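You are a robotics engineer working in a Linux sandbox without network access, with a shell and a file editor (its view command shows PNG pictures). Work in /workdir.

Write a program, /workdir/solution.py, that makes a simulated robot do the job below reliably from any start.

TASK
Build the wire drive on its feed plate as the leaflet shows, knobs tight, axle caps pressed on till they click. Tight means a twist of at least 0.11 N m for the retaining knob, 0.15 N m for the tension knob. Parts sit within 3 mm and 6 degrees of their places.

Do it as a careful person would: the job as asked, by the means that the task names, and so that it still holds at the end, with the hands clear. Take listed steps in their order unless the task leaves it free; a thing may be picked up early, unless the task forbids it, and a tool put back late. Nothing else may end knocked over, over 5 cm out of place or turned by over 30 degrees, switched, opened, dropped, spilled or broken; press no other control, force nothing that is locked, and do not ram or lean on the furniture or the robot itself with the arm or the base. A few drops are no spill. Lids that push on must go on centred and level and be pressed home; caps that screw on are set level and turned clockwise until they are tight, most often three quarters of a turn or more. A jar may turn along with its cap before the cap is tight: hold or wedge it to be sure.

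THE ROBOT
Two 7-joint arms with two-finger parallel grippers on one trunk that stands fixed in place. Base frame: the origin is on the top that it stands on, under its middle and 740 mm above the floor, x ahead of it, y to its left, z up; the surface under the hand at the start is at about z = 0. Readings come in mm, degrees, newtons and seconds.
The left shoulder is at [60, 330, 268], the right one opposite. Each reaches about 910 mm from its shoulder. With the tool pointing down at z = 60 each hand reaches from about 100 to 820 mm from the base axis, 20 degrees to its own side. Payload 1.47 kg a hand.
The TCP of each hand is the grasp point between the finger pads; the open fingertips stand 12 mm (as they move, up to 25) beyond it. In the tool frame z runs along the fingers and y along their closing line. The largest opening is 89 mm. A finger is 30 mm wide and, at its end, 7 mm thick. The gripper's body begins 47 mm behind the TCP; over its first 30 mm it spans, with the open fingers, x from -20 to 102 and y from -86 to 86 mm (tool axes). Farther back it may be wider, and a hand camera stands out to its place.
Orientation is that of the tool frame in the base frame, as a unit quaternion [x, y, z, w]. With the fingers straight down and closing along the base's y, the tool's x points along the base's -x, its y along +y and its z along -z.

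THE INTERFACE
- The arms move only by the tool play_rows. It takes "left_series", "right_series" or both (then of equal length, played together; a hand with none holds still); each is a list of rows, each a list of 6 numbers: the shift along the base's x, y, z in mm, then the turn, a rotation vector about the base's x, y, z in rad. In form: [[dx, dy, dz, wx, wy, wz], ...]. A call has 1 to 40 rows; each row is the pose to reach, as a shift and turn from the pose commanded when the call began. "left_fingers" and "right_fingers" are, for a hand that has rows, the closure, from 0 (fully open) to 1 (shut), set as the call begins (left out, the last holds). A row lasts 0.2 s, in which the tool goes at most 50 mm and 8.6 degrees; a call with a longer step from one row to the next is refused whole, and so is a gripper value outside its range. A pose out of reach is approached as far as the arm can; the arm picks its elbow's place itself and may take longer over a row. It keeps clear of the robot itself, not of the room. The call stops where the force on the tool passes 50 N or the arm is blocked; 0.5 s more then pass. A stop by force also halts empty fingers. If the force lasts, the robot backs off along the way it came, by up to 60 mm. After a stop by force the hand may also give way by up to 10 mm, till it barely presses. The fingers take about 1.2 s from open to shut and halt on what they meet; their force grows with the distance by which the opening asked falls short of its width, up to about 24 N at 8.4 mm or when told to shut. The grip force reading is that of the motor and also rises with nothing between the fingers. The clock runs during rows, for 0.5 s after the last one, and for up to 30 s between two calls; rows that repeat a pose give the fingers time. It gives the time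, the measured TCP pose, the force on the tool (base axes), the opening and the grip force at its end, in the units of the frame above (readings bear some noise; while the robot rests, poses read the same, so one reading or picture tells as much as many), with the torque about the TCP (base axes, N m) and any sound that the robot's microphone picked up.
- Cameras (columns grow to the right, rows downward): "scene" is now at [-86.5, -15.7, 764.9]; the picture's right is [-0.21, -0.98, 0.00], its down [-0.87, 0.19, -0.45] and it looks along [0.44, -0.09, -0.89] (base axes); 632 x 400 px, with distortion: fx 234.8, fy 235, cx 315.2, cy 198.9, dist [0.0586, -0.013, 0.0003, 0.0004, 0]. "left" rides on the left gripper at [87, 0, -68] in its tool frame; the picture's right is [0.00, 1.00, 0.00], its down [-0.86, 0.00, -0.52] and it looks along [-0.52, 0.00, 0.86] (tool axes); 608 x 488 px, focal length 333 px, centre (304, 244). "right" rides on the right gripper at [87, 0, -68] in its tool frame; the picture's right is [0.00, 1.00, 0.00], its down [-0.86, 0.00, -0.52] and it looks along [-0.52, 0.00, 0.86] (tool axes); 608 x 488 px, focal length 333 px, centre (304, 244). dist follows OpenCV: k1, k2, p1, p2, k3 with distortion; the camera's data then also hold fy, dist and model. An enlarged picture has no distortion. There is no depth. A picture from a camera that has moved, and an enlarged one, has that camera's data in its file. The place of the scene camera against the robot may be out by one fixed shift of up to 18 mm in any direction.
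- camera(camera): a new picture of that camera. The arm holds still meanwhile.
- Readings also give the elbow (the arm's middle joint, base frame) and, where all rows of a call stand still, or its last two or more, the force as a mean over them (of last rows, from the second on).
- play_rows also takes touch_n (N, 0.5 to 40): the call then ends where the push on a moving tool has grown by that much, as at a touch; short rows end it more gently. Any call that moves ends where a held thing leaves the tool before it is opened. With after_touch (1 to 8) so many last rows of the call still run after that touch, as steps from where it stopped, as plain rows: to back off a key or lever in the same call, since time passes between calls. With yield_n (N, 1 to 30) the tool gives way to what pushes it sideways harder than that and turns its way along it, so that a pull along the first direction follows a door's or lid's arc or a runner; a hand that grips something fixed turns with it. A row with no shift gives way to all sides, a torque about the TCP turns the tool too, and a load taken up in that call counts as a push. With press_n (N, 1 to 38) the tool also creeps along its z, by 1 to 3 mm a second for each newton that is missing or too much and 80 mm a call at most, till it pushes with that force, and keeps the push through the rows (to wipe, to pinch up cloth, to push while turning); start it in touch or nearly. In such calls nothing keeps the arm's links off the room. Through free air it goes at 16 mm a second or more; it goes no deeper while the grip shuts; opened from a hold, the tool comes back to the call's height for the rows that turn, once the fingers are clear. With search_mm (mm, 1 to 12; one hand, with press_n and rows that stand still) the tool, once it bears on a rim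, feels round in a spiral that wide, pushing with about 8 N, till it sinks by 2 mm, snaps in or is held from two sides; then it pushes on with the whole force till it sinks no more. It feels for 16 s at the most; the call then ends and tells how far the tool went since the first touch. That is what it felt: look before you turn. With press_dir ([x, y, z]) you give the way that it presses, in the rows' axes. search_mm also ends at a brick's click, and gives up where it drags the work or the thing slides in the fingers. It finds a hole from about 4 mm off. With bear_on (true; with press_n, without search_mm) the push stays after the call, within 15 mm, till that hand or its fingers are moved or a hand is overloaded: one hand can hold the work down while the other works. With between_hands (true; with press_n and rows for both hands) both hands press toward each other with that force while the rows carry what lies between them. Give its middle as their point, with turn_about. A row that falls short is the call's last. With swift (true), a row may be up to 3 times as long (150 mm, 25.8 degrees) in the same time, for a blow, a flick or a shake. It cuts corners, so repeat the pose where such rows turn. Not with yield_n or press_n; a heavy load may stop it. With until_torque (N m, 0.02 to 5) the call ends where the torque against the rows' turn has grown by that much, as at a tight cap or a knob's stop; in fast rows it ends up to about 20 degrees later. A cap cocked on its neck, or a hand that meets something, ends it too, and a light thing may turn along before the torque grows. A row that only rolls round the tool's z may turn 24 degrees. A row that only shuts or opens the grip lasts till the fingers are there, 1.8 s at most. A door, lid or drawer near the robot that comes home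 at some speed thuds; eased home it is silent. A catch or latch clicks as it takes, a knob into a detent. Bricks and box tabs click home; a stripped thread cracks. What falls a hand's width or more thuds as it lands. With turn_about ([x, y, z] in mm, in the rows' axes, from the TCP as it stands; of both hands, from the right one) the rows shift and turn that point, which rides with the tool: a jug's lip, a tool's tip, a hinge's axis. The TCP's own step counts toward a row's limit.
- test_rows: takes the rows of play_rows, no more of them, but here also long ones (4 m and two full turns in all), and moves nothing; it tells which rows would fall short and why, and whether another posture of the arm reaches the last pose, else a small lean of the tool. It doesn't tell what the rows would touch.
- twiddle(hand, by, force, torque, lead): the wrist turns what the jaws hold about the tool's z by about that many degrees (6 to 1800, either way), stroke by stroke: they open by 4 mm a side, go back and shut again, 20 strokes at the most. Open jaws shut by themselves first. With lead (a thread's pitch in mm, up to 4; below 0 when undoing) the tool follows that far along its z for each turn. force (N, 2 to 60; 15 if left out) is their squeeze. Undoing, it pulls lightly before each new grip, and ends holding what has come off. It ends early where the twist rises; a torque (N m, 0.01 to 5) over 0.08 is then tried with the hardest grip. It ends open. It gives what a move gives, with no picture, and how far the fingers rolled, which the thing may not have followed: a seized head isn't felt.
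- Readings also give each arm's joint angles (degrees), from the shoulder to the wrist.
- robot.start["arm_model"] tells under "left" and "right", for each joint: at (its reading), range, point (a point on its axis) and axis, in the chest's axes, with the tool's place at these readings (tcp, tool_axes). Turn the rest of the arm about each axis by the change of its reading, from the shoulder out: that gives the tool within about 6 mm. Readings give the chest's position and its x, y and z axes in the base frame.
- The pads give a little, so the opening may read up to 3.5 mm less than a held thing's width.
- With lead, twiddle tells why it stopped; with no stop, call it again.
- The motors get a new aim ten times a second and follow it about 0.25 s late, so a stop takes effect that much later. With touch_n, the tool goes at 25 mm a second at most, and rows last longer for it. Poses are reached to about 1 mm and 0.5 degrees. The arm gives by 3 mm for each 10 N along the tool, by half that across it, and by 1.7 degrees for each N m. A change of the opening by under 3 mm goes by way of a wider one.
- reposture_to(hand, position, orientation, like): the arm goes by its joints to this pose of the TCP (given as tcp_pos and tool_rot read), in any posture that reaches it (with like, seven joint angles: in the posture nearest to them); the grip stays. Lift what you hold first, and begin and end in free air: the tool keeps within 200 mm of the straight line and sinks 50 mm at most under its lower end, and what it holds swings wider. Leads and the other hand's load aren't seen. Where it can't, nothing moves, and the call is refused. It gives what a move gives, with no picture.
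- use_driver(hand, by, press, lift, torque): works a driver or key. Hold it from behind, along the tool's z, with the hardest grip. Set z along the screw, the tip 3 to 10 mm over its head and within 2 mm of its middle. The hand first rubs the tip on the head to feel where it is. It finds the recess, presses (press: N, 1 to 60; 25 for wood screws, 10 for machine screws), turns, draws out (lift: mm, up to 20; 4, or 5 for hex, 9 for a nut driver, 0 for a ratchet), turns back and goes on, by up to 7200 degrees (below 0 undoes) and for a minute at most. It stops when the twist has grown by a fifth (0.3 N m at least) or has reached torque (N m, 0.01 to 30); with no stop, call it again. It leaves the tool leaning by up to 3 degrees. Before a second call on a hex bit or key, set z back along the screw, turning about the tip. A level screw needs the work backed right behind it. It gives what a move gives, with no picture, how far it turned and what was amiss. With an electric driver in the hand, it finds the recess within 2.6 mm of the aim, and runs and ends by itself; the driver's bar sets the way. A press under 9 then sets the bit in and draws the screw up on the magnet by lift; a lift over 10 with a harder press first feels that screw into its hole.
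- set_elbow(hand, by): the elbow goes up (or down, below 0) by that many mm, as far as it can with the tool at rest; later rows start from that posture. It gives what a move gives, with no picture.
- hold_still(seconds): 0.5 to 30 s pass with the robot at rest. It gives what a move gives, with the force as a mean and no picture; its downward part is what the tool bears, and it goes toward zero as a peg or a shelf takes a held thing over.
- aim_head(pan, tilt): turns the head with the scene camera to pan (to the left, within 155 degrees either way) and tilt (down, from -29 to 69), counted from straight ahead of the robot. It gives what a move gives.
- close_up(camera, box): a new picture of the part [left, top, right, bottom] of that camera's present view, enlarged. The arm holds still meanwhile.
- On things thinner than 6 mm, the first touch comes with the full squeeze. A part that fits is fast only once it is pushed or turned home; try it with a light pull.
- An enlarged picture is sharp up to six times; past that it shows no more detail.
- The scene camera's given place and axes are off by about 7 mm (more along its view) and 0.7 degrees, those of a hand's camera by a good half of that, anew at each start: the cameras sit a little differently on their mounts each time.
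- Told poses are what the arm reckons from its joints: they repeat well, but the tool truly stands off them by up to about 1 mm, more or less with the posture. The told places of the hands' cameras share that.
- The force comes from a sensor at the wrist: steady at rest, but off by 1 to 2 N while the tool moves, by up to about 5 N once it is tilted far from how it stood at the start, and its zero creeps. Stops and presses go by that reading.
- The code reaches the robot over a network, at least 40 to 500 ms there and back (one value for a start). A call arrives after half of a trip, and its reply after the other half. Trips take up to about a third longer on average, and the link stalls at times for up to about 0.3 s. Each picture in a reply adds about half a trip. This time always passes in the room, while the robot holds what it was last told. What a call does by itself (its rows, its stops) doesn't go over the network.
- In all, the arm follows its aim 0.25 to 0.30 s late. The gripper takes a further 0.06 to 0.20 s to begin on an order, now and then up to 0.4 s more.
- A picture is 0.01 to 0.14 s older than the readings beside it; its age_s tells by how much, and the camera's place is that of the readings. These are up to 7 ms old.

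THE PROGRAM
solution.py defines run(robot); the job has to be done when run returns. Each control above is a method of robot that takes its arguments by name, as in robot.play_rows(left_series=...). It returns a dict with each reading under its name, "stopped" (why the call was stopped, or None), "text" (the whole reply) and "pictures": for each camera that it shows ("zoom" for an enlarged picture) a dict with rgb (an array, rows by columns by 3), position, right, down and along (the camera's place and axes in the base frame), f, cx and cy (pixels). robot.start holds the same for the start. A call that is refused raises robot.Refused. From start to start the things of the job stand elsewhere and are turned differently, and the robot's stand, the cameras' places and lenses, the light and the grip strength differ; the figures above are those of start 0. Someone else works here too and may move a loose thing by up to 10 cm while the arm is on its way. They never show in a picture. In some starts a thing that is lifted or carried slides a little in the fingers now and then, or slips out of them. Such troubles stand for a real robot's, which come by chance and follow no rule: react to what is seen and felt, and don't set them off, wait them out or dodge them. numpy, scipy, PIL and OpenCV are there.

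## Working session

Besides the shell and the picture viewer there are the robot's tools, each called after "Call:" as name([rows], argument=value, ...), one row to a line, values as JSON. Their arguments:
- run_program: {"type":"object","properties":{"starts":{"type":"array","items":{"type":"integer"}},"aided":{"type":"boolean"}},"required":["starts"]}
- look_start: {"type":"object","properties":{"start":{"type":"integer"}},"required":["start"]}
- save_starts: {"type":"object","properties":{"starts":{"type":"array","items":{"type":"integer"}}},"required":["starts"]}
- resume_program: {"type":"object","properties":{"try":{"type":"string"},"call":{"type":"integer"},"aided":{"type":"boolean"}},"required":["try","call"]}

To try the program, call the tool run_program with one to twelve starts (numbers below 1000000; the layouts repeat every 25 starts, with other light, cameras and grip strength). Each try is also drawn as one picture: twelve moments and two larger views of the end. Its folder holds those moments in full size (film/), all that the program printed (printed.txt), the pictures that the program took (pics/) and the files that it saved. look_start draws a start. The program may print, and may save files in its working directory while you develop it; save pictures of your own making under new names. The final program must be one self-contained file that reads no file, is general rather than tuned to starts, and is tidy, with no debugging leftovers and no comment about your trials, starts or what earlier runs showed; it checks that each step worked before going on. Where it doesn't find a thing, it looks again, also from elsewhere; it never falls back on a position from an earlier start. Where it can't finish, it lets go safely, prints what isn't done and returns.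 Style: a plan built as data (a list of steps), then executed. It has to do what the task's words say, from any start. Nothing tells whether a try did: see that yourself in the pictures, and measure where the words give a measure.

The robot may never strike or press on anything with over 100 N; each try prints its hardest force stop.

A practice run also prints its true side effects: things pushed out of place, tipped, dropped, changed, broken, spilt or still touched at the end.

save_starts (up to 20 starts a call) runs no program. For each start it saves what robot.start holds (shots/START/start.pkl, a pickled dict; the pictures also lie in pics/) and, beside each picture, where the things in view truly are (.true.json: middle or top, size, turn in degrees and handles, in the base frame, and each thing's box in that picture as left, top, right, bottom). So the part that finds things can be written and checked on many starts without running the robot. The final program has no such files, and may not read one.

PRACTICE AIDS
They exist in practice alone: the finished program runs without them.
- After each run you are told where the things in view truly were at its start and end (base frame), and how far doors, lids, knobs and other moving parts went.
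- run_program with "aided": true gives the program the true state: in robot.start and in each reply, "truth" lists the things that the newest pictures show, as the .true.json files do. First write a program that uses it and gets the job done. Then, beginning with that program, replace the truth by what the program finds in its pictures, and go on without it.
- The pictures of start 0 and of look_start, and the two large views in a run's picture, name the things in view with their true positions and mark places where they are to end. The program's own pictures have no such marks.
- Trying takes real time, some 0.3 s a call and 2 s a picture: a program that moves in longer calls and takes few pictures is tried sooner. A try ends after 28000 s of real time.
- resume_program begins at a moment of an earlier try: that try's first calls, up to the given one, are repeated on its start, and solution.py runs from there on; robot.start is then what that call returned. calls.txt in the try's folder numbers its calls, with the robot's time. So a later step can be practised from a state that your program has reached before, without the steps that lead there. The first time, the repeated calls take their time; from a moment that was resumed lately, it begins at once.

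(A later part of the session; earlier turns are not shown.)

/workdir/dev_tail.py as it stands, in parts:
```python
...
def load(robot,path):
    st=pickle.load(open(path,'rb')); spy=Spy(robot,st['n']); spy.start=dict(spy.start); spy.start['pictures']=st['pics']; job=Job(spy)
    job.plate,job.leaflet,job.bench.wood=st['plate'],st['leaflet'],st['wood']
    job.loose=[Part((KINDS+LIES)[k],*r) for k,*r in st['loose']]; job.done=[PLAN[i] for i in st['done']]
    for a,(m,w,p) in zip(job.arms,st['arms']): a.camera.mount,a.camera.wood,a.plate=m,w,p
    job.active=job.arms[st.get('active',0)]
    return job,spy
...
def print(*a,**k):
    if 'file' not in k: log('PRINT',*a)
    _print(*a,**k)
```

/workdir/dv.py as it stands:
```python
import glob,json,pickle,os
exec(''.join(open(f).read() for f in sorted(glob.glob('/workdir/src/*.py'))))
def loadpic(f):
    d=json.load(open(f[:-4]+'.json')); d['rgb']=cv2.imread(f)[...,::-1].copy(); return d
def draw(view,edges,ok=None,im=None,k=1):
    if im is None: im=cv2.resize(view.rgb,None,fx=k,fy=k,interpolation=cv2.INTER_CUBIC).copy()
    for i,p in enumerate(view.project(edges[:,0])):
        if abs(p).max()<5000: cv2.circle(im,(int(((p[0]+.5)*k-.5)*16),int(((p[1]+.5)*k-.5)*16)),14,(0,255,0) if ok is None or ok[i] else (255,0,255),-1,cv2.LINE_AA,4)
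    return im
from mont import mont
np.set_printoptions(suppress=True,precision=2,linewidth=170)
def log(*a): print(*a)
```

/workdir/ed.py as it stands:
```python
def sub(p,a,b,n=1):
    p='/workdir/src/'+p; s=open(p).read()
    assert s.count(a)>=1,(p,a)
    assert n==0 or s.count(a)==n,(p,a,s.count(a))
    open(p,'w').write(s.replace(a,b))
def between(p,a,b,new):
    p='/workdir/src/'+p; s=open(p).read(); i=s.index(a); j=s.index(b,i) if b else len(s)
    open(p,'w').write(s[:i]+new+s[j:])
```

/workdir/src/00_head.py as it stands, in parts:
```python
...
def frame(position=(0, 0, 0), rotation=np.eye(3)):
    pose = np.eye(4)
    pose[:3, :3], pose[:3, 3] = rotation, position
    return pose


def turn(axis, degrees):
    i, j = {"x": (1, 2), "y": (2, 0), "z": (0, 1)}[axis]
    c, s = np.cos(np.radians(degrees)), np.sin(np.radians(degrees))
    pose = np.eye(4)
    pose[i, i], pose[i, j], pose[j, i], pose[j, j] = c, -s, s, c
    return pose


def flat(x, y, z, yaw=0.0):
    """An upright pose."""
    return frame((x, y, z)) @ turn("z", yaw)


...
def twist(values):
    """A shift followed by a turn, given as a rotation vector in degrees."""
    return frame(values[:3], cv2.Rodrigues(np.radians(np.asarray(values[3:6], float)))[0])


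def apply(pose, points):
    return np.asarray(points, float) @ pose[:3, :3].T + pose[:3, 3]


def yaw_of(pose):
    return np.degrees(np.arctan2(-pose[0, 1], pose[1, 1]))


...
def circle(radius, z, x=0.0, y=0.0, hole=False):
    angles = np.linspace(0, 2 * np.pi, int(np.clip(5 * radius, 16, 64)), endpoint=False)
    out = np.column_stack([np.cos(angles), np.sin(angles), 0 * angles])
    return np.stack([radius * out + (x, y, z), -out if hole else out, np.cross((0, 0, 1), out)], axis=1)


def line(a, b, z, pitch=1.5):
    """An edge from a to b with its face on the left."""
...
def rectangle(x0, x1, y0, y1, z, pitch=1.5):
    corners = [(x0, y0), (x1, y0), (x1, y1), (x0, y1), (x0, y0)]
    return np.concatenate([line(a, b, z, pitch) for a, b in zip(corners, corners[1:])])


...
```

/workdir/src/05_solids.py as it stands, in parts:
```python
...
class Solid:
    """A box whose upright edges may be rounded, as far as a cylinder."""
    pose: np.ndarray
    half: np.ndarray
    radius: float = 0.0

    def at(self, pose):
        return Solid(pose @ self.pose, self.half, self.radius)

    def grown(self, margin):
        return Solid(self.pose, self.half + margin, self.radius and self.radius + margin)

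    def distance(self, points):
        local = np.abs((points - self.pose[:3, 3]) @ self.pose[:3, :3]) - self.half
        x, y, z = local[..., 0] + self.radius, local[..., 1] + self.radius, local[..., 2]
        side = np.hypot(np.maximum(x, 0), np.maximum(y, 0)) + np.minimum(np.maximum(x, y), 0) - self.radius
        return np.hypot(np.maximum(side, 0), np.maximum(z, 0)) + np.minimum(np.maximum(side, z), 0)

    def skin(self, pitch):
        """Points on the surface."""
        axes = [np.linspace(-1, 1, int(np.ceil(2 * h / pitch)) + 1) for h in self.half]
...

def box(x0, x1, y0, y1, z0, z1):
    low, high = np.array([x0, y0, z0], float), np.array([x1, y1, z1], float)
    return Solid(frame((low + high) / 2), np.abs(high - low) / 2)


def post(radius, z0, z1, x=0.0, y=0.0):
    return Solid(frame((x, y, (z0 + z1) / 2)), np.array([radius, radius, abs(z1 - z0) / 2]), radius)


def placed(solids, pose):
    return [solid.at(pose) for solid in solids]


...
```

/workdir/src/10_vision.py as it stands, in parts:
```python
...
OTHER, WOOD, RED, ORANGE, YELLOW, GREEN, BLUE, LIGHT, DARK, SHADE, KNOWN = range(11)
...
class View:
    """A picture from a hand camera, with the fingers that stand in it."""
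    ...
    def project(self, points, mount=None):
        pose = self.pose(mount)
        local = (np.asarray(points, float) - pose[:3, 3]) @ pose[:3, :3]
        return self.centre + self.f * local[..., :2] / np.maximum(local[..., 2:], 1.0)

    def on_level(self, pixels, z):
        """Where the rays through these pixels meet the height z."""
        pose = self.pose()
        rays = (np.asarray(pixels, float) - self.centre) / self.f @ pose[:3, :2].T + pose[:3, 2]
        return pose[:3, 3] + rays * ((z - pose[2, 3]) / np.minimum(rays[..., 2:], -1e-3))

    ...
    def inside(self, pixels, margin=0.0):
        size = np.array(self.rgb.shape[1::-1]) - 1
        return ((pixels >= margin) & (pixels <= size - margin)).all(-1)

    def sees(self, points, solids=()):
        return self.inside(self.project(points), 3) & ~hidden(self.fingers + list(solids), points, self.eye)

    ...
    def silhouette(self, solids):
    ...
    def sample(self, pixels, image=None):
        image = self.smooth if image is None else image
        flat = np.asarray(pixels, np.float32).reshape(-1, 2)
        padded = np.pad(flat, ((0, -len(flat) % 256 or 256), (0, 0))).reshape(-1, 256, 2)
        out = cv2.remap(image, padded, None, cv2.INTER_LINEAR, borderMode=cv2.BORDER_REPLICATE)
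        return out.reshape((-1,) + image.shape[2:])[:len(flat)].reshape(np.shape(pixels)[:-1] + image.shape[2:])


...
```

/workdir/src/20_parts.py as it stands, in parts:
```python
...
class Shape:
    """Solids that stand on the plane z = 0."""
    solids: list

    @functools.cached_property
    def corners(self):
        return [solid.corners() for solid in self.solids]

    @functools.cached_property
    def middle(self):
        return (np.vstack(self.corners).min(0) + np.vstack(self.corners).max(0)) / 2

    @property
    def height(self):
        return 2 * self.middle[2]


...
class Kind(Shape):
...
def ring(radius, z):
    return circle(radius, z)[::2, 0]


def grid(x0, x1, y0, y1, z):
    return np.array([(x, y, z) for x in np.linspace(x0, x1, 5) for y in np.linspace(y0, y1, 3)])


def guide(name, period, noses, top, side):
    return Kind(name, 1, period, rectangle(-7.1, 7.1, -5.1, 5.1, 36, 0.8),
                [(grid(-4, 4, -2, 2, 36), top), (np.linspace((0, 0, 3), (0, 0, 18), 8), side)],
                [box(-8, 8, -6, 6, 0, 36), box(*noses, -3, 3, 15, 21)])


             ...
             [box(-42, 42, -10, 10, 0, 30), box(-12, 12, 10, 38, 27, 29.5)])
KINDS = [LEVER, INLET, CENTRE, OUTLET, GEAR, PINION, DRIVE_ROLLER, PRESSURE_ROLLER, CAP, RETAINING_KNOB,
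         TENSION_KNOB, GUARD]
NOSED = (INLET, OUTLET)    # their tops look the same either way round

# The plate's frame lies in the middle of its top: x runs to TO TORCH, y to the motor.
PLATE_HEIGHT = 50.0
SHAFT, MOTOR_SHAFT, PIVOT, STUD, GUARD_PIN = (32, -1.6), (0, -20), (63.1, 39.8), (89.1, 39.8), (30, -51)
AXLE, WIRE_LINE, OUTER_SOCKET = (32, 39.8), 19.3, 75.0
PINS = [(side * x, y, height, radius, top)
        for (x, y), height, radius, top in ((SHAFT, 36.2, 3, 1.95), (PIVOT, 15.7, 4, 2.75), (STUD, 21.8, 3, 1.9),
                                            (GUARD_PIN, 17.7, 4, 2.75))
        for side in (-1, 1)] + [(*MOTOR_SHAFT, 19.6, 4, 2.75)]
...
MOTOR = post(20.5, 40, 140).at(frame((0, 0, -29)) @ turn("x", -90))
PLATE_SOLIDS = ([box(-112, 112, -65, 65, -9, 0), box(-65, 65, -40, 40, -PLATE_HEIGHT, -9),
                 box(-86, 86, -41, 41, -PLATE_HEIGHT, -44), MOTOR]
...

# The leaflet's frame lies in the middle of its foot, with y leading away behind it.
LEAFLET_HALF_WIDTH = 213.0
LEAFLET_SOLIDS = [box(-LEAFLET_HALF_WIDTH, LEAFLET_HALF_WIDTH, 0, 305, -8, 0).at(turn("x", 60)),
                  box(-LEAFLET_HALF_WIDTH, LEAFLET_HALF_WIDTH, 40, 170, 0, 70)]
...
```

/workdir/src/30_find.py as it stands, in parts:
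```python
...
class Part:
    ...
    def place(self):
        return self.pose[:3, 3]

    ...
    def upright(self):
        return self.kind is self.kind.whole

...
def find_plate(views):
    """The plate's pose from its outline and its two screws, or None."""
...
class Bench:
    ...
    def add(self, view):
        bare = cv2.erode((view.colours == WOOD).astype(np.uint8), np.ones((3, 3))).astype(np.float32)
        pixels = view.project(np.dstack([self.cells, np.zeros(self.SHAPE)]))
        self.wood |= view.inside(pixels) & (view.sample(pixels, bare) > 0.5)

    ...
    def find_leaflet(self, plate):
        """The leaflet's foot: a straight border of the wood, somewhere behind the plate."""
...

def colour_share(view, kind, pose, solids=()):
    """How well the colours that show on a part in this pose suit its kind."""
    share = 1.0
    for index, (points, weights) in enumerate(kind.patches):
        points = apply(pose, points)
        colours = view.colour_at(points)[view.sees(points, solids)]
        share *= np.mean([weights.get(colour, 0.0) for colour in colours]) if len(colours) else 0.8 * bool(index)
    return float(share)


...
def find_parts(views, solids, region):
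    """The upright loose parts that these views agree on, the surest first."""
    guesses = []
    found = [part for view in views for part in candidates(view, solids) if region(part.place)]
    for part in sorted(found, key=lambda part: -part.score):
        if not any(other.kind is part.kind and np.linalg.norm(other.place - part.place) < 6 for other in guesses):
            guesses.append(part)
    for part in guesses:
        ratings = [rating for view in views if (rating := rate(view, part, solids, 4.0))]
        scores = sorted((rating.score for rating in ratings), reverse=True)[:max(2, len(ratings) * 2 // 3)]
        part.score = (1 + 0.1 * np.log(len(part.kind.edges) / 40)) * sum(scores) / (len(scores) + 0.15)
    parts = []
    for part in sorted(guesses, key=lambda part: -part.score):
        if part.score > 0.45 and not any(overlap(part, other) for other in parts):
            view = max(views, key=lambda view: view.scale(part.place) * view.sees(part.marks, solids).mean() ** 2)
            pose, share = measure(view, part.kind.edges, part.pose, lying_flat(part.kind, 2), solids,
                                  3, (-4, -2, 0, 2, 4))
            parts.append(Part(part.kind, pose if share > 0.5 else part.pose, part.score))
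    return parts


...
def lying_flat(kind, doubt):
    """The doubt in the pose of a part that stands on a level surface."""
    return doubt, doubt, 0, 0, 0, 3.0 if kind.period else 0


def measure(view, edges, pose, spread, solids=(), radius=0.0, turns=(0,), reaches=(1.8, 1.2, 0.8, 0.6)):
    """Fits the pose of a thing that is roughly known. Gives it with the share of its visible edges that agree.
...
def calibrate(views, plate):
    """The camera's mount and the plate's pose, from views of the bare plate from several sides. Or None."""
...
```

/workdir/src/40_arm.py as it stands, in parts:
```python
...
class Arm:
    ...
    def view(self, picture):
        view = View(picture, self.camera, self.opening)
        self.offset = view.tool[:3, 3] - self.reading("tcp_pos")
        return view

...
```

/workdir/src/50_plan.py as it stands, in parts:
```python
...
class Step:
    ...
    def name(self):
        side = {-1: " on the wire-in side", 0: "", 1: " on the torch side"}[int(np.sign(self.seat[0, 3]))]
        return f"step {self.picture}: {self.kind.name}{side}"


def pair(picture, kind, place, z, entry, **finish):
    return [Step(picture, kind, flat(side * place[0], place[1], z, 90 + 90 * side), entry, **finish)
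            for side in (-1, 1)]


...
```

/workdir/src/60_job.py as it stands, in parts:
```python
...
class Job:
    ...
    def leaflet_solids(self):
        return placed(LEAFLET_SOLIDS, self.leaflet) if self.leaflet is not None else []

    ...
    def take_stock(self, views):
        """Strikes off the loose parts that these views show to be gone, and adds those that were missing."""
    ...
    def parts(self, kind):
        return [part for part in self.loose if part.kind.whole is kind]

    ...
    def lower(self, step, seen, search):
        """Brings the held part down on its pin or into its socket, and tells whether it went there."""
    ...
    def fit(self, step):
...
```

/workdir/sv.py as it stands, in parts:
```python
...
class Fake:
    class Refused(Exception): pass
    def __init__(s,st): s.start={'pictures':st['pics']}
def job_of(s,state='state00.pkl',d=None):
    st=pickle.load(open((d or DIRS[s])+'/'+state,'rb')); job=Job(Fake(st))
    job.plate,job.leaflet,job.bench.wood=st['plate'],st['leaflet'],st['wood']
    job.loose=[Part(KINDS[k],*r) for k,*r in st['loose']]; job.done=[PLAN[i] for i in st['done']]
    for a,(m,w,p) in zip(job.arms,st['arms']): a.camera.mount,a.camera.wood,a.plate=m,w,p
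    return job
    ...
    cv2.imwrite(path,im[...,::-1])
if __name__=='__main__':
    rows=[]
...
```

```bash
cd /workdir && cat > e1.py <<'E'
from ed import *
sub('05_solids.py','''    radius: float = 0.0

    def at(self, pose):
        return Solid(pose @ self.pose, self.half, self.radius)

    def grown(self, margin):
        return Solid(self.pose, self.half + margin, self.radius and self.radius + margin)
''','''    radius: float = 0.0
    coat: dict = None      # a weight for each colour that may show on it, where that is known

    def at(self, pose):
        return Solid(pose @ self.pose, self.half, self.radius, self.coat)

    def grown(self, margin):
        return Solid(self.pose, self.half + margin, self.radius and self.radius + margin, self.coat)
''')
sub('05_solids.py','''def box(x0, x1, y0, y1, z0, z1):''','''def box(x0, x1, y0, y1, z0, z1, coat=None):''')
sub('05_solids.py','''np.abs(high - low) / 2)''','''np.abs(high - low) / 2, 0.0, coat)''')
sub('05_solids.py','''x=0.0, y=0.0):
    return Solid(frame((x, y, (z0 + z1) / 2)), np.array([radius, radius, abs(z1 - z0) / 2]), radius)''','''x=0.0, y=0.0, coat=None):
    return Solid(frame((x, y, (z0 + z1) / 2)), np.array([radius, radius, abs(z1 - z0) / 2]), radius, coat)''')

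sub('20_parts.py','''    solids: list

    @functools.cached_property
    def corners''','''    solids: list
    perched = False        # on something other than the bench

    @functools.cached_property
    def corners''')
between('20_parts.py','def guide(name','KINDS = [','''def guide(name, period, noses, top, side, coat):
    return Kind(name, 1, period, rectangle(-7.1, 7.1, -5.1, 5.1, 36, 0.8),
                [(grid(-4, 4, -2, 2, 36), top), (np.linspace((0, 0, 3), (0, 0, 18), 8), side)],
                [box(-8, 8, -6, 6, 0, 36, coat), box(*noses, -3, 3, 15, 21, coat)])


BLACK, BRASS = {DARK: 1, LIGHT: 0.5}, {YELLOW: 1, LIGHT: 0.85}      # seen from above
GREY = {LIGHT: 1, DARK: 1, SHADE: 0.8, OTHER: 0.5, WOOD: -0.5}      # grey sides take on the colour of the wood
GOLD = {YELLOW: 1, ORANGE: 0.7, LIGHT: 0.5, OTHER: 0.3}
LEVER = Kind("pressure lever", 2, 360,
             np.concatenate([rectangle(-35.8, 41.2, -8.1, 8.1, 10), circle(4.3, 10, hole=True),
                             circle(3.5, 10, -26, hole=True), circle(3.7, 34, 31.1)]),
             [(grid(-18, -8, -4, 4, 10), {RED: 1})],
             [box(-37.8, 43.2, -10, 10, 0, 10, {RED: 1, ORANGE: 0.5}), post(5, 10, 34, 31.1, coat=GREY)])
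INLET = guide("inlet guide", 360, (0, 24), {ORANGE: 1, YELLOW: 0.7, WOOD: 0.7, OTHER: 0.7}, {ORANGE: 1, RED: 0.5},
              {ORANGE: 1, RED: 0.7, YELLOW: 0.7, OTHER: 0.3})
CENTRE = guide("centre guide", 180, (-13, 13), {LIGHT: 1}, {LIGHT: 1, DARK: 1, WOOD: 1, OTHER: 1}, GREY)
OUTLET = guide("outlet guide", 360, (0, 24), BRASS, {YELLOW: 1, LIGHT: 0.3, ORANGE: 0.3}, GOLD)
GEAR = Kind("carrier gear", 2, 0, np.concatenate([circle(18, 10), circle(5.8, 10, hole=True)]),
            [(ring(12, 10), BLACK)], [post(19.5, 0, 10, coat=GREY)])
PINION = Kind("motor pinion", 1, 0, np.concatenate([circle(8.95, 25), circle(4.35, 25, hole=True)]),
              [(ring(6.7, 25), {LIGHT: 1})], [post(16.5, 0, 10, coat=GREY), post(9, 10, 25, coat=GREY)])
DRIVE_ROLLER = Kind("drive roller", 2, 0, np.concatenate([circle(19.4, 16), circle(5.8, 16, hole=True)]),
                    [(ring(11.5, 16), BRASS)], [post(20, 0, 16, coat=GOLD)])
PRESSURE_ROLLER = Kind("pressure roller", 2, 0,
                       np.concatenate([circle(19.4, 16), circle(13.9, 16, hole=True), circle(8, 16)]),
                       [(ring(16.7, 16), {LIGHT: 1, DARK: 0.9})], [post(20, 0, 16, coat=GREY)])
CAP = Kind("axle cap", 2, 0, circle(8, 14), [(ring(4, 14), {GREEN: 1})], [post(9, 0, 14, coat={GREEN: 1})])
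RETAINING_KNOB = Kind("retaining knob", 2, 0, circle(12.7, 16), [(ring(7, 16), BLACK)], [post(13.5, 0, 16, coat=GREY)])
TENSION_KNOB = Kind("tension knob", 2, 0, circle(10.1, 40), [(ring(5, 40), {BLUE: 1, LIGHT: 0.3, OTHER: 0.3})],
                    [post(8, 0, 22, coat=GREY), post(12, 22, 40, coat={BLUE: 1})])
GUARD = Kind("gear guard", 1, 360,
             np.concatenate([rectangle(-40, 40, -8, 8, 30), circle(4.3, 30, -30, hole=True),
                             circle(4.3, 30, 30, hole=True), line((12, 11), (12, 37.8), 29.5),
                             line((12, 37.8), (-12, 37.8), 29.5), line((-12, 37.8), (-12, 11), 29.5)]),
             [(grid(-18, 18, -4, 4, 30), {YELLOW: 1, LIGHT: 0.6})],
             [box(-42, 42, -10, 10, 0, 30, GOLD), box(-12, 12, 10, 38, 27, 29.5, GOLD)])
''')
sub('20_parts.py','''NOSED = (INLET, OUTLET)    # their tops look the same either way round
''','''NOSED = (INLET, OUTLET)    # their tops look the same either way round
BARS = (LEVER, GUARD)      # their tops look much the same either way round
''')
between('20_parts.py','PLATE_SOLIDS = ','\n\n# The leaflet','''PLATE_SOLIDS = ([box(-112, 112, -65, 65, -9, 0, {LIGHT: 1}), box(-65, 65, -40, 40, -PLATE_HEIGHT, -9),
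                 box(-86, 86, -41, 41, -PLATE_HEIGHT, -44), MOTOR]
                + [post(radius, 0, height, x, y, GREY) for x, y, height, radius, _ in PINS]
                + [post(5, 0, 25.5, side * SHAFT[0], SHAFT[1], GREY) for side in (-1, 1)]
                + [box(x - 11, x + 11, WIRE_LINE - 9, WIRE_LINE + 9, 0, 10, GREY)
                   for x in (-OUTER_SOCKET, 0, OUTER_SOCKET)])
''')

# which way round a bar lies
sub('30_find.py','''def colour_share(''','''def either_way(kind, pose):
    """The pose, and its reverse for a part that could be mistaken for that."""
    body = kind.solids[0].pose
    return [pose @ body @ turn("z", yaw) @ np.linalg.inv(body) for yaw in ((0, 180) if kind in BARS else (0,))]


def colour_share(''')
sub('30_find.py','''            guesses.append(part)
''','''            guesses += [Part(part.kind, pose) for pose in either_way(part.kind, part.pose)]
''')
E
python3 e1.py
cat > src/35_fallen.py <<'E'


# ---------------------------------------------------------------- parts that have fallen over

@dataclass(eq=False)
class Lie(Shape):
    """A way in which a part may lie. A turn about its y axis brings the part nearer to upright."""
    whole: Kind
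    tilt: float            # from upright
    least_turn: float      # that makes it drop into its next lie
    spin: float = 0.0      # about its own axis, before the tilt
    next_tilt: float = 0.0
    perched: bool = False

    def __post_init__(self):
        tilted = turn("y", -self.tilt) @ turn("z", self.spin)
        points = apply(tilted, np.vstack(self.whole.corners))
        self.rest = frame((-(points[:, 0].min() + points[:, 0].max()) / 2, 0, -points[:, 2].min())) @ tilted
        self.solids = placed(self.whole.solids, self.rest)
        self.name = self.whole.name
        self.period = 0 if self.tilt == 180 and not self.whole.period else 360

    @property
    def next(self):
        return next((lie for lie in LIES if (lie.whole, lie.spin, lie.tilt) == (self.whole, self.spin, self.next_tilt)),
                    self.whole)


LIES = [*(Lie(LEVER, 90, 55, spin) for spin in (-90, 90)),
        *(Lie(kind, *lie) for kind in NOSED for lie in ((90, 85, 90), (90, 80, 0), (45, 40, 180))),
        Lie(CENTRE, 90, 85, 90), Lie(CENTRE, 72, 60),
        *(Lie(kind, 90, 50) for kind in (GEAR, PINION, DRIVE_ROLLER, PRESSURE_ROLLER)),
        Lie(PINION, 116, 80), Lie(PINION, 180, 50, next_tilt=116),
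        Lie(CAP, 90, 55), Lie(CAP, 180, 70, next_tilt=90),
        Lie(RETAINING_KNOB, 90, 55), Lie(RETAINING_KNOB, 180, 75, next_tilt=90),
        Lie(TENSION_KNOB, 90, 85), Lie(TENSION_KNOB, 180, 70, next_tilt=90),
        Lie(GUARD, 90, 60, -90), Lie(GUARD, 180, 60, -90, next_tilt=90), Lie(GUARD, 44, 40, 90)]
BORES = {CAP: 3.5, RETAINING_KNOB: 2.5}      # these parts have the same outline either way up
PERCHED_GAIN = 1.07        # how much better than any lie on the bench a free pose must fit, to be believed


def whole_pose(part):
    return part.pose if part.upright else part.pose @ part.kind.rest


def perched_part(kind, pose):
    """A part in any pose at all."""
    x, y, z = pose[:3, 2]
    yaw, tilt = np.degrees([np.arctan2(-y, -x), np.arctan2(np.hypot(x, y), z)])
    lie = Lie(kind, tilt, np.inf, yaw_of(turn("y", tilt) @ turn("z", -yaw) @ pose), perched=True)
    return Part(lie, pose @ np.linalg.inv(lie.rest))


def level_under(place):
    """The height of the plate for a place above that, else that of the bench."""
    return PLATE_HEIGHT * (place[2] > PLATE_HEIGHT - 8)


class Outline:
    """Judges poses of a part of one kind by the colours that a view shows inside and just outside its outline.

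    What the known solids cover is left out, except for the part's own colours on things that it may have fallen on.
    """

    def __init__(self, view, kind, solids, level):
        self.view, self.level, self.colours = view, level, view.colours.copy()
        self.weights = np.zeros((1 + len(kind.solids), KNOWN + 1))
        for weights, solid in zip(self.weights[1:], kind.solids):
            coat = {OTHER: 0, WOOD: -1, KNOWN: 0, **solid.coat}
            weights[:] = [coat.get(colour, -0.5) for colour in range(KNOWN + 1)]
        self.weights[0] = -0.5 * (self.weights.max(0) == 1)
        self.colours[(view.colours == WOOD) & (np.log(view.smooth[..., 1] + 8) < view.camera.wood[2] - 1.1)] = SHADE
        solids = view.fingers + [solid.grown(1.0) for solid in solids]
        known = view.silhouette(solids)
        for colour in np.flatnonzero(self.weights[0]):
            known &= (self.colours != colour) | view.silhouette(
                [solid for solid in solids
                 if not solid.coat or colour in solid.coat or level_under(solid.pose[:3, 3]) != level])
        self.colours[known] = KNOWN

    def blobs(self):
        mask = cv2.morphologyEx((self.weights[0] < 0)[self.colours].astype(np.uint8), cv2.MORPH_OPEN, np.ones((5, 5)))
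        return [middle for middle, _ in blobs(self.view, mask, self.level + 10, 80, 4500)]

    def judge(self, shape, pose):
        """The area in mm2 that speaks for this pose less that against it, and that which ought to speak for it."""
        scale = self.view.scale(pose[:3, 3])
        points = sorted(enumerate(apply(pose, corners) for corners in shape.corners),
                        key=lambda pair: -np.linalg.norm(pair[1].mean(0) - self.view.eye))
        hulls = [(index, self.view.project(corners)) for index, corners in points]
        pixels = np.vstack([hull for _, hull in hulls])
        window = [pixels.min(0) - 3 * scale, pixels.max(0) + 3 * scale]
        low, high = np.clip(window, 0, self.colours.shape[::-1]).astype(int)
        colours = self.colours[low[1]:high[1], low[0]:high[0]]
        if not colours.size:
            return np.zeros(2)
        labels = np.zeros(colours.shape, np.uint8)
        for index, hull in hulls:
            cv2.fillConvexPoly(labels, cv2.convexHull(np.round((hull - low) * 8).astype(np.int32)), index + 1, shift=3)
        counts = np.bincount((labels * (KNOWN + 1) + colours).ravel(), minlength=self.weights.size)
        counts = counts.reshape(self.weights.shape)
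        return np.array([(counts * self.weights).sum(), counts[1:].sum() - 0.7 * counts[1:, KNOWN].sum()]) / scale ** 2


def fit_outline(outlines, shape, pose, step, last_step, free=False):
    """Shifts and turns the pose, on its level or freely, by ever smaller steps to where the views agree best with it.

    Gives a part whose score is the area that speaks for it, and the share that this is of its outline.
    """
    def judged(pose):
        return (*sum(outline.judge(shape, pose) for outline in outlines), pose)

    ways = np.diag([1, 1, 1, 3, 3, 3])[range(6) if free else [0, 1, 5] if shape.period else [0, 1]]
    best = judged(pose)
    while step >= last_step:
        middle = frame(apply(best[-1], shape.middle))
        poses = [middle @ twist(step * way) @ np.linalg.inv(middle) @ best[-1] for way in (*ways, *-ways)]
        better = max(map(judged, poses), key=lambda fit: fit[0])
        best, step = (better, step) if better[0] > best[0] else (best, step / 2)
    area, whole, pose = best
    return Part(shape, pose, area), area / max(whole, 100.0 * len(outlines))


def bore_evidence(view, part, solids):
    """Above 0 where a bore shows in the end of the part that its pose has at the bottom, or none in the other end."""
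    kind, pose, evidence = part.kind.whole, whole_pose(part), 0.0
    for z, outward in ((0, -1), (kind.height, 1)):
        points = [apply(pose, ring(radius, z)) for radius in (BORES[kind] / 2, BORES[kind] + 3.5)]
        ray = view.eye - points[0].mean(0)
        facing = outward * pose[:3, 2] @ ray / np.linalg.norm(ray)
        if facing > 0.25 and view.sees(np.vstack(points), solids).all():
            inner, outer = (np.median(view.sample(view.project(spots)).sum(1)) + 10 for spots in points)
            evidence += outward * facing * np.clip(4 * (inner / outer - 0.72), -1, 1)
    return evidence


def identify(views, kind, place, solids, mistake=None, may_perch=False):
    """How a part of this kind lies near this place, judged by its outline in these views. Or None.

    An answer that repeats the `mistake` must be clearly better than the next.
    """
    level = level_under(place)
    outlines, fits = [Outline(view, kind, solids, level) for view in views], []

    def fitted(shape, place, yaw, step, last_step):
        pose = flat(*place[:2], level, yaw) @ frame(shape.middle * (-1, -1, 0))
        return fit_outline(outlines, shape, pose, step, last_step)

    for shape in [kind] + [lie for lie in LIES if lie.whole is kind]:
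        rough = sorted((fitted(shape, place, yaw, 6, 3)[0] for yaw in range(0, shape.period or 1, 30)),
                       key=lambda part: -part.score)
        starts = [(guess.middle, yaw_of(guess.pose)) for guess in rough[:len(views)]]
        for start in starts + [(starts[0][0], starts[0][1] + 180)] * (shape.period == 360):
            part, share = fitted(shape, *start, 2, 0.25)
            bore = np.sign(sum(bore_evidence(view, part, solids) for view in views)) if kind in BORES else 0
            again = bool(mistake) and mistake.kind is shape and np.linalg.norm(mistake.middle - part.middle) < 4
            fits.append((part.score * (1 + 0.02 * part.upright + 0.03 * bore - 0.15 * again), share, part))
    fits.sort(key=lambda fit: -fit[0])
    log('   IDENTIFY', kind.name, len(views), [(getattr(p.kind,'tilt',0), getattr(p.kind,'spin',0), round(yaw_of(p.pose)), round(s), round(float(q), 2)) for s, q, p in fits[:5]])
    _, share, part = fits[0]
    if may_perch and len(views) > 1:
        free, free_share = max((fit_outline(outlines, kind, whole_pose(start), 4, 0.25, free=True)
                                for _, _, start in fits[:8]), key=lambda fit: fit[0].score)
        log('   FREE gain %.3f share %.2f' % (free.score / max(part.score, 1), free_share), (free.middle - part.middle).round(1), np.degrees(np.arccos(free.pose[2, 2])).round(), perched_part(kind, free.pose).place.round(1))
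        if level or share <= 0.5 or free.score > PERCHED_GAIN * part.score:
            part, share = perched_part(kind, free.pose), free_share
    return Part(part.kind, part.pose, 1.0) if share > 0.5 else None
E
cat > t_re.py <<'E'
from sv import *
import dv,time
def pics(run): return sorted((f for f in glob.glob(f'/workdir/runs/{run}/pics/*.png') if '/000_' not in f),key=lambda f:int(os.path.basename(f).split('_')[0]))
def num(f): return int(os.path.basename(f).split('_')[0])
def side_of(f,job=None):
    return 'right' in os.path.basename(f)
def rebuild(run):
    """job state after the survey, from the pictures of a final-build run"""
    st={'pics':{s:loadpic(f'/workdir/runs/{run}/pics/000_{s}.png') for s in('left','right')}}
    job=Job(Fake(st)); fs=pics(run)
    fs=fs[:next(i for i,f in enumerate(fs) if 'zoom' in f)-1]
    vs=[View(loadpic(f),job.arms[side_of(f)].camera) for f in fs]
    job.plate=find_plate(vs[:8])
    for v in vs[:8]: job.bench.add(v)
    job.leaflet=job.bench.find_leaflet(job.plate)
    for arm in job.arms:
        cv=[v for v in vs[8:] if v.camera is arm.camera and abs(v.tool[2,3]-165)<5]
        if r:=calibrate(cv,job.plate): arm.camera.mount,arm.plate=r; job.plate=arm.plate
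    job.take_stock(vs)
    return job,vs
if __name__=='__main__':
    import sys
    for run in sys.argv[1:]:
        job,vs=rebuild(run)
        print(run,len(vs),len(job.loose),[(p.kind.name[-6:],p.place[:2].round().tolist(),round(yaw_of(p.pose)),round(p.score,2)) for p in job.loose if p.kind in BARS])
        st=dict(pics=job.robot.start['pictures'],plate=job.plate,leaflet=job.leaflet,wood=job.bench.wood,loose=[(KINDS.index(p.kind),p.pose,p.score,p.nose) for p in job.loose],done=[],arms=[(a.camera.mount,a.camera.wood,a.plate) for a in job.arms])
        pickle.dump(st,open(f'/workdir/runs/{run}/state00.pkl','wb'))
E
time python3 t_re.py 046_start21 046_start34 046_start37
```

```text
046_start21 16 19 [(' guard', [369.0, 75.0], -119, np.float64(0.95)), (' lever', [310.0, -303.0], 150, np.float64(0.91)), (' lever', [200.0, 81.0], -173, np.float64(0.79))]
046_start34 16 19 [(' guard', [401.0, -117.0], -57, np.float64(0.96)), (' lever', [237.0, 360.0], 79, np.float64(0.8)), (' lever', [237.0, -372.0], -25, np.float64(0.78))]
046_start37 16 19 [(' guard', [574.0, 339.0], 152, np.float64(0.89)), (' lever', [391.0, 295.0], -102, np.float64(0.82)), (' lever', [518.0, -375.0], -10, np.float64(0.77))]
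real	0m53.941s
user	1m34.075s
sys	0m1.130s
```

```bash
cd /workdir && cat > t_p.py <<'E'
from t_re import *
def V(run,job,n,side,opening=88.8):
    f=next(f for f in pics(run) if num(f)==n); return View(loadpic(f),job.arms[side].camera,opening)
def overlay(vs,part):
    out=[]
    for v in vs:
        im=v.rgb.copy()
        if part:
            for c in part.kind.corners: cv2.polylines(im,[cv2.convexHull(v.project(apply(part.pose,c)).round().astype(np.int32))],True,(0,255,0),1)
        out.append(cv2.resize(im,(400,321)))
    return out
def show(rows,n=6):
    im=np.zeros((len(rows)*321,n*400,3),np.uint8)
    for i,r in enumerate(rows):
        for j,c in enumerate(r[:n]): im[i*321:(i+1)*321,j*400:(j+1)*400]=c
    cv2.imwrite('/workdir/v/m.png',im[...,::-1])
if __name__=='__main__':
    run='046_start21'; job=job_of(0,d='runs/'+run); v=V(run,job,74,1,28); p=[p for p in job.parts(LEVER) if p.place[1]>0][0]
    print([round(measure(v,LEVER.edges,pose,lying_flat(LEVER,2),job.solids(p),8,(-6,-3,0,3,6))[1],2) for pose in either_way(LEVER,p.pose)])
    rows=[]
    run='046_start34'; job=job_of(0,d='runs/'+run); job.loose=[p for p in job.loose if p.kind is not LEVER]
    print([(p.kind.name,p.place) for p in job.loose if np.linalg.norm(p.place[:2]-(390,200))<80])
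    for ns in ((157,160,162),(174,176,179),(231,233,235)):
        vs=[V(run,job,n,0) for n in ns]
        t=time.time(); p=identify(vs,LEVER,np.array([392,208,10]),job.solids(),may_perch=True); print(time.time()-t, p.kind.tilt,p.kind.spin,p.place); rows.append(overlay(vs,p))
    run='046_start37'; job=job_of(0,d='runs/'+run); job.loose=[p for p in job.loose if p.kind is not LEVER]
    for ns in ((91,95),(99,101,103),(111,113,116),(116,123,125)):
        vs=[V(run,job,n,1) for n in ns]; place=np.mean([v.on_level(np.array([304.,244]),10) for v in vs],0)
        for kind in (LEVER,TENSION_KNOB,RETAINING_KNOB,GEAR,CENTRE,PINION):
            dv.log=lambda *a:None
            p=identify(vs,kind,place,job.solids(),may_perch=True); print(ns,kind.name,place.round(),p and (p.kind.perched,p.middle))
            if p: rows.append(overlay(vs,p))
    show(rows[:12],3)
E
time python3 t_p.py
```

```text
[0.62, 0.39]
[('carrier gear', array([350.73, 187.68,  -0.  ]))]
   IDENTIFY pressure lever 3 [(0, 0, -166, 3552, 0.65), (0, 0, -166, 3552, 0.65), (0, 0, -166, 3552, 0.65), (0, 0, 14, 3261, 0.59), (90, 90, 108, 3245, 0.7)]
   FREE gain 1.272 share 0.82 [ 2.5 -0.5  4.8] 9.0 [389.2 205.2  -1.7]
7.928526401519775 9.24928098028396 -9.99182984236899 [389.24 205.21  -1.72]
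   IDENTIFY pressure lever 3 [(0, 0, -165, 3530, 0.66), (0, 0, -165, 3530, 0.66), (0, 0, -165, 3530, 0.66), (0, 0, 14, 3253, 0.59), (90, 90, 110, 3228, 0.7)]
   FREE gain 1.275 share 0.82 [3.  0.  4.8] 9.0 [389.4 205.4  -1.8]
7.114405870437622 9.464683851006807 -3.112400532756966 [389.45 205.43  -1.76]
   IDENTIFY pressure lever 3 [(0, 0, -165, 3572, 0.66), (0, 0, -165, 3572, 0.66), (0, 0, -165, 3572, 0.66), (0, 0, 15, 3299, 0.6), (90, 90, 111, 3183, 0.68)]
   FREE gain 1.245 share 0.81 [ 2.7 -0.8  4.7] 9.0 [389.8 206.9  -1.6]
7.420187950134277 9.068745727555665 9.238192256986189 [389.82 206.94  -1.59]
(91, 95) pressure lever [ 601. -250.   10.] None
(91, 95) tension knob [ 601. -250.   10.] None
(91, 95) retaining knob [ 601. -250.   10.] (True, array([ 603.36, -246.  ,    8.5 ]))
(91, 95) carrier gear [ 601. -250.   10.] None
(91, 95) centre guide [ 601. -250.   10.] (True, array([ 605.11, -250.  ,   13.54]))
(91, 95) motor pinion [ 601. -250.   10.] None
(99, 101, 103) pressure lever [365. -37.  10.] None
(99, 101, 103) tension knob [365. -37.  10.] None
(99, 101, 103) retaining knob [365. -37.  10.] (False, array([361.5 , -59.24,   8.  ]))
(99, 101, 103) carrier gear [365. -37.  10.] (False, array([369.  , -56.99,  19.5 ]))
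(99, 101, 103) centre guide [365. -37.  10.] (False, array([363.  , -61.99,   6.  ]))
(99, 101, 103) motor pinion [365. -37.  10.] (False, array([366.25, -51.49,  16.5 ]))
(111, 113, 116) pressure lever [365. -37.  10.] None
(111, 113, 116) tension knob [365. -37.  10.] None
(111, 113, 116) retaining knob [365. -37.  10.] (False, array([364.52, -63.1 ,   8.  ]))
(111, 113, 116) carrier gear [365. -37.  10.] None
(111, 113, 116) centre guide [365. -37.  10.] (False, array([360.27, -68.1 ,   6.  ]))
(111, 113, 116) motor pinion [365. -37.  10.] None
(116, 123, 125) pressure lever [370. -34.  10.] None
(116, 123, 125) tension knob [370. -34.  10.] None
(116, 123, 125) retaining knob [370. -34.  10.] (False, array([364.4 , -62.51,   8.  ]))
(116, 123, 125) carrier gear [370. -34.  10.] (False, array([359.65, -68.76,   5.  ]))
(116, 123, 125) centre guide [370. -34.  10.] (False, array([364.4 , -68.26,   6.  ]))
(116, 123, 125) motor pinion [370. -34.  10.] (False, array([362.65, -66.01,  12.5 ]))
real	1m39.494s
user	1m39.188s
sys	0m0.277s
```

View /workdir/v/m.png

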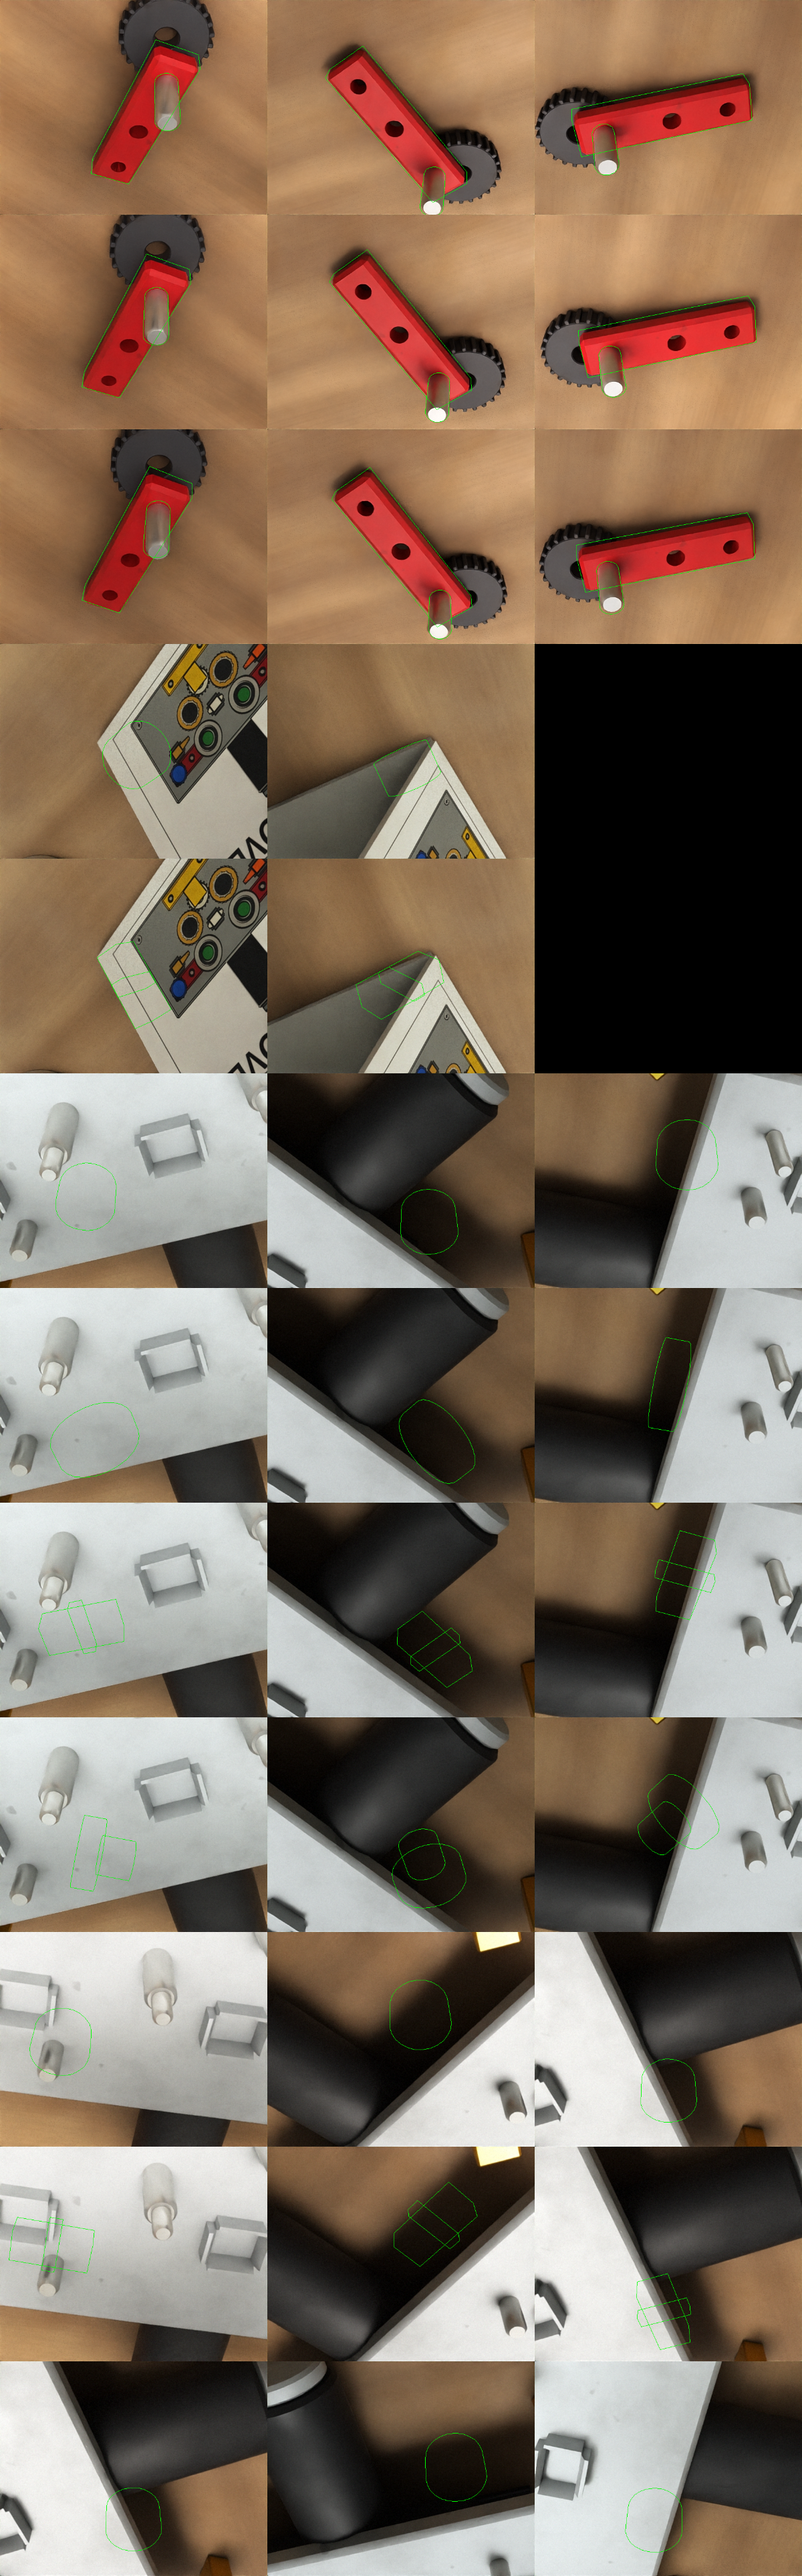

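```bash
cd /workdir && ls shots | tr '\n' ' '; sed -n 1,25p t_hard.py | cut -c1-200; python3 - <<'E'
import json,glob
for f in sorted(glob.glob('/workdir/shots/12/*/*.true.json')+glob.glob('/workdir/shots/12/*.true.json'))[:3]:
    d=json.load(open(f)); d=d if isinstance(d,list) else d.get('things',d)
    print(f,[t for t in d if 'leaf' in str(t).lower()][:1])
E
```

```text
0 1 10 11 12 13 14 15 16 17 18 19 2 3 4 5 6 7 8 9 from dv import *
import json,glob
from colstat import tpose
def truth(s):
    out=[]
    for f in sorted(glob.glob(f'shots/{s}/pics/*.true.json')):
        d=json.load(open(f))
        for t in (d if isinstance(d,list) else d.get('things',d)):
            if not any(o['name']==t['name'] and np.linalg.norm(np.array(o['centre'])-t['centre'])<3 for o in out): out.append(t)
    return out
if __name__=='__main__':
  for s in range(20):
    T=truth(s); line=[]
    for t in T:
        c=np.array(t['centre'][:2]); d={k:np.linalg.norm(c-v) for k,v in SHOULDERS.items()}
        near=min(d.values()); far=max(d.values()); m=np.linalg.norm(c)
        if near<185 or m<130 or near>680: line.append('%s(%d,%d) n%d f%d m%d'%(t['name'].split()[-2][:4]+t['name'].split()[-1][:4],*c,near,far,m))
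    print(s,len(T),'; '.join(line))
/workdir/shots/12/pics/000_left.true.json []
/workdir/shots/12/pics/000_right.true.json []
/workdir/shots/12/pics/000_scene.true.json []
```

```bash
cd /workdir && cat > t_l.py <<'E'
from t_p import *
rows=[]
for run in ('046_start37','046_start34','046_start21','045_start1','045_start8','045_start13'):
    job=job_of(0,d='runs/'+run); fs=pics(run)[:8]; out=[]
    print(run,job.leaflet[:2,3],yaw_of(job.leaflet), apply(np.linalg.inv(job.plate),job.leaflet[:3,3]))
    ends=apply(job.leaflet,[(-213,0,0),(213,0,0)])
    for f in fs:
        v=View(loadpic(f),job.arms[side_of(f)].camera)
        if v.inside(v.project(ends),-20).any():
            m=v.silhouette(job.leaflet_solids()).astype(np.uint8); im=v.rgb.copy(); im[cv2.dilate(m,np.ones((3,3)))>m]=(0,255,0); out.append(cv2.resize(im,(400,321)))
    rows.append(out)
show(rows,4)
E
python3 t_l.py
```

```text
046_start37 [559.8  -35.27] -84.0 [ 26.18 259.15 -50.  ]
046_start34 [533.58  25.99] -86.66666666666669 [-34.79 283.33 -50.  ]
046_start21 [ 533.17 -112.32] -86.66666666666669 [-48.56 282.23 -50.  ]
045_start1 [583.84 378.79] -97.33333333333333 [-90.4  283.98 -50.  ]
045_start8 [585.49 263.25] -90.33333333333333 [-74.79 284.06 -50.  ]
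045_start13 [580.36 -49.77] -92.0 [ 40.16 279.53 -50.  ]
```

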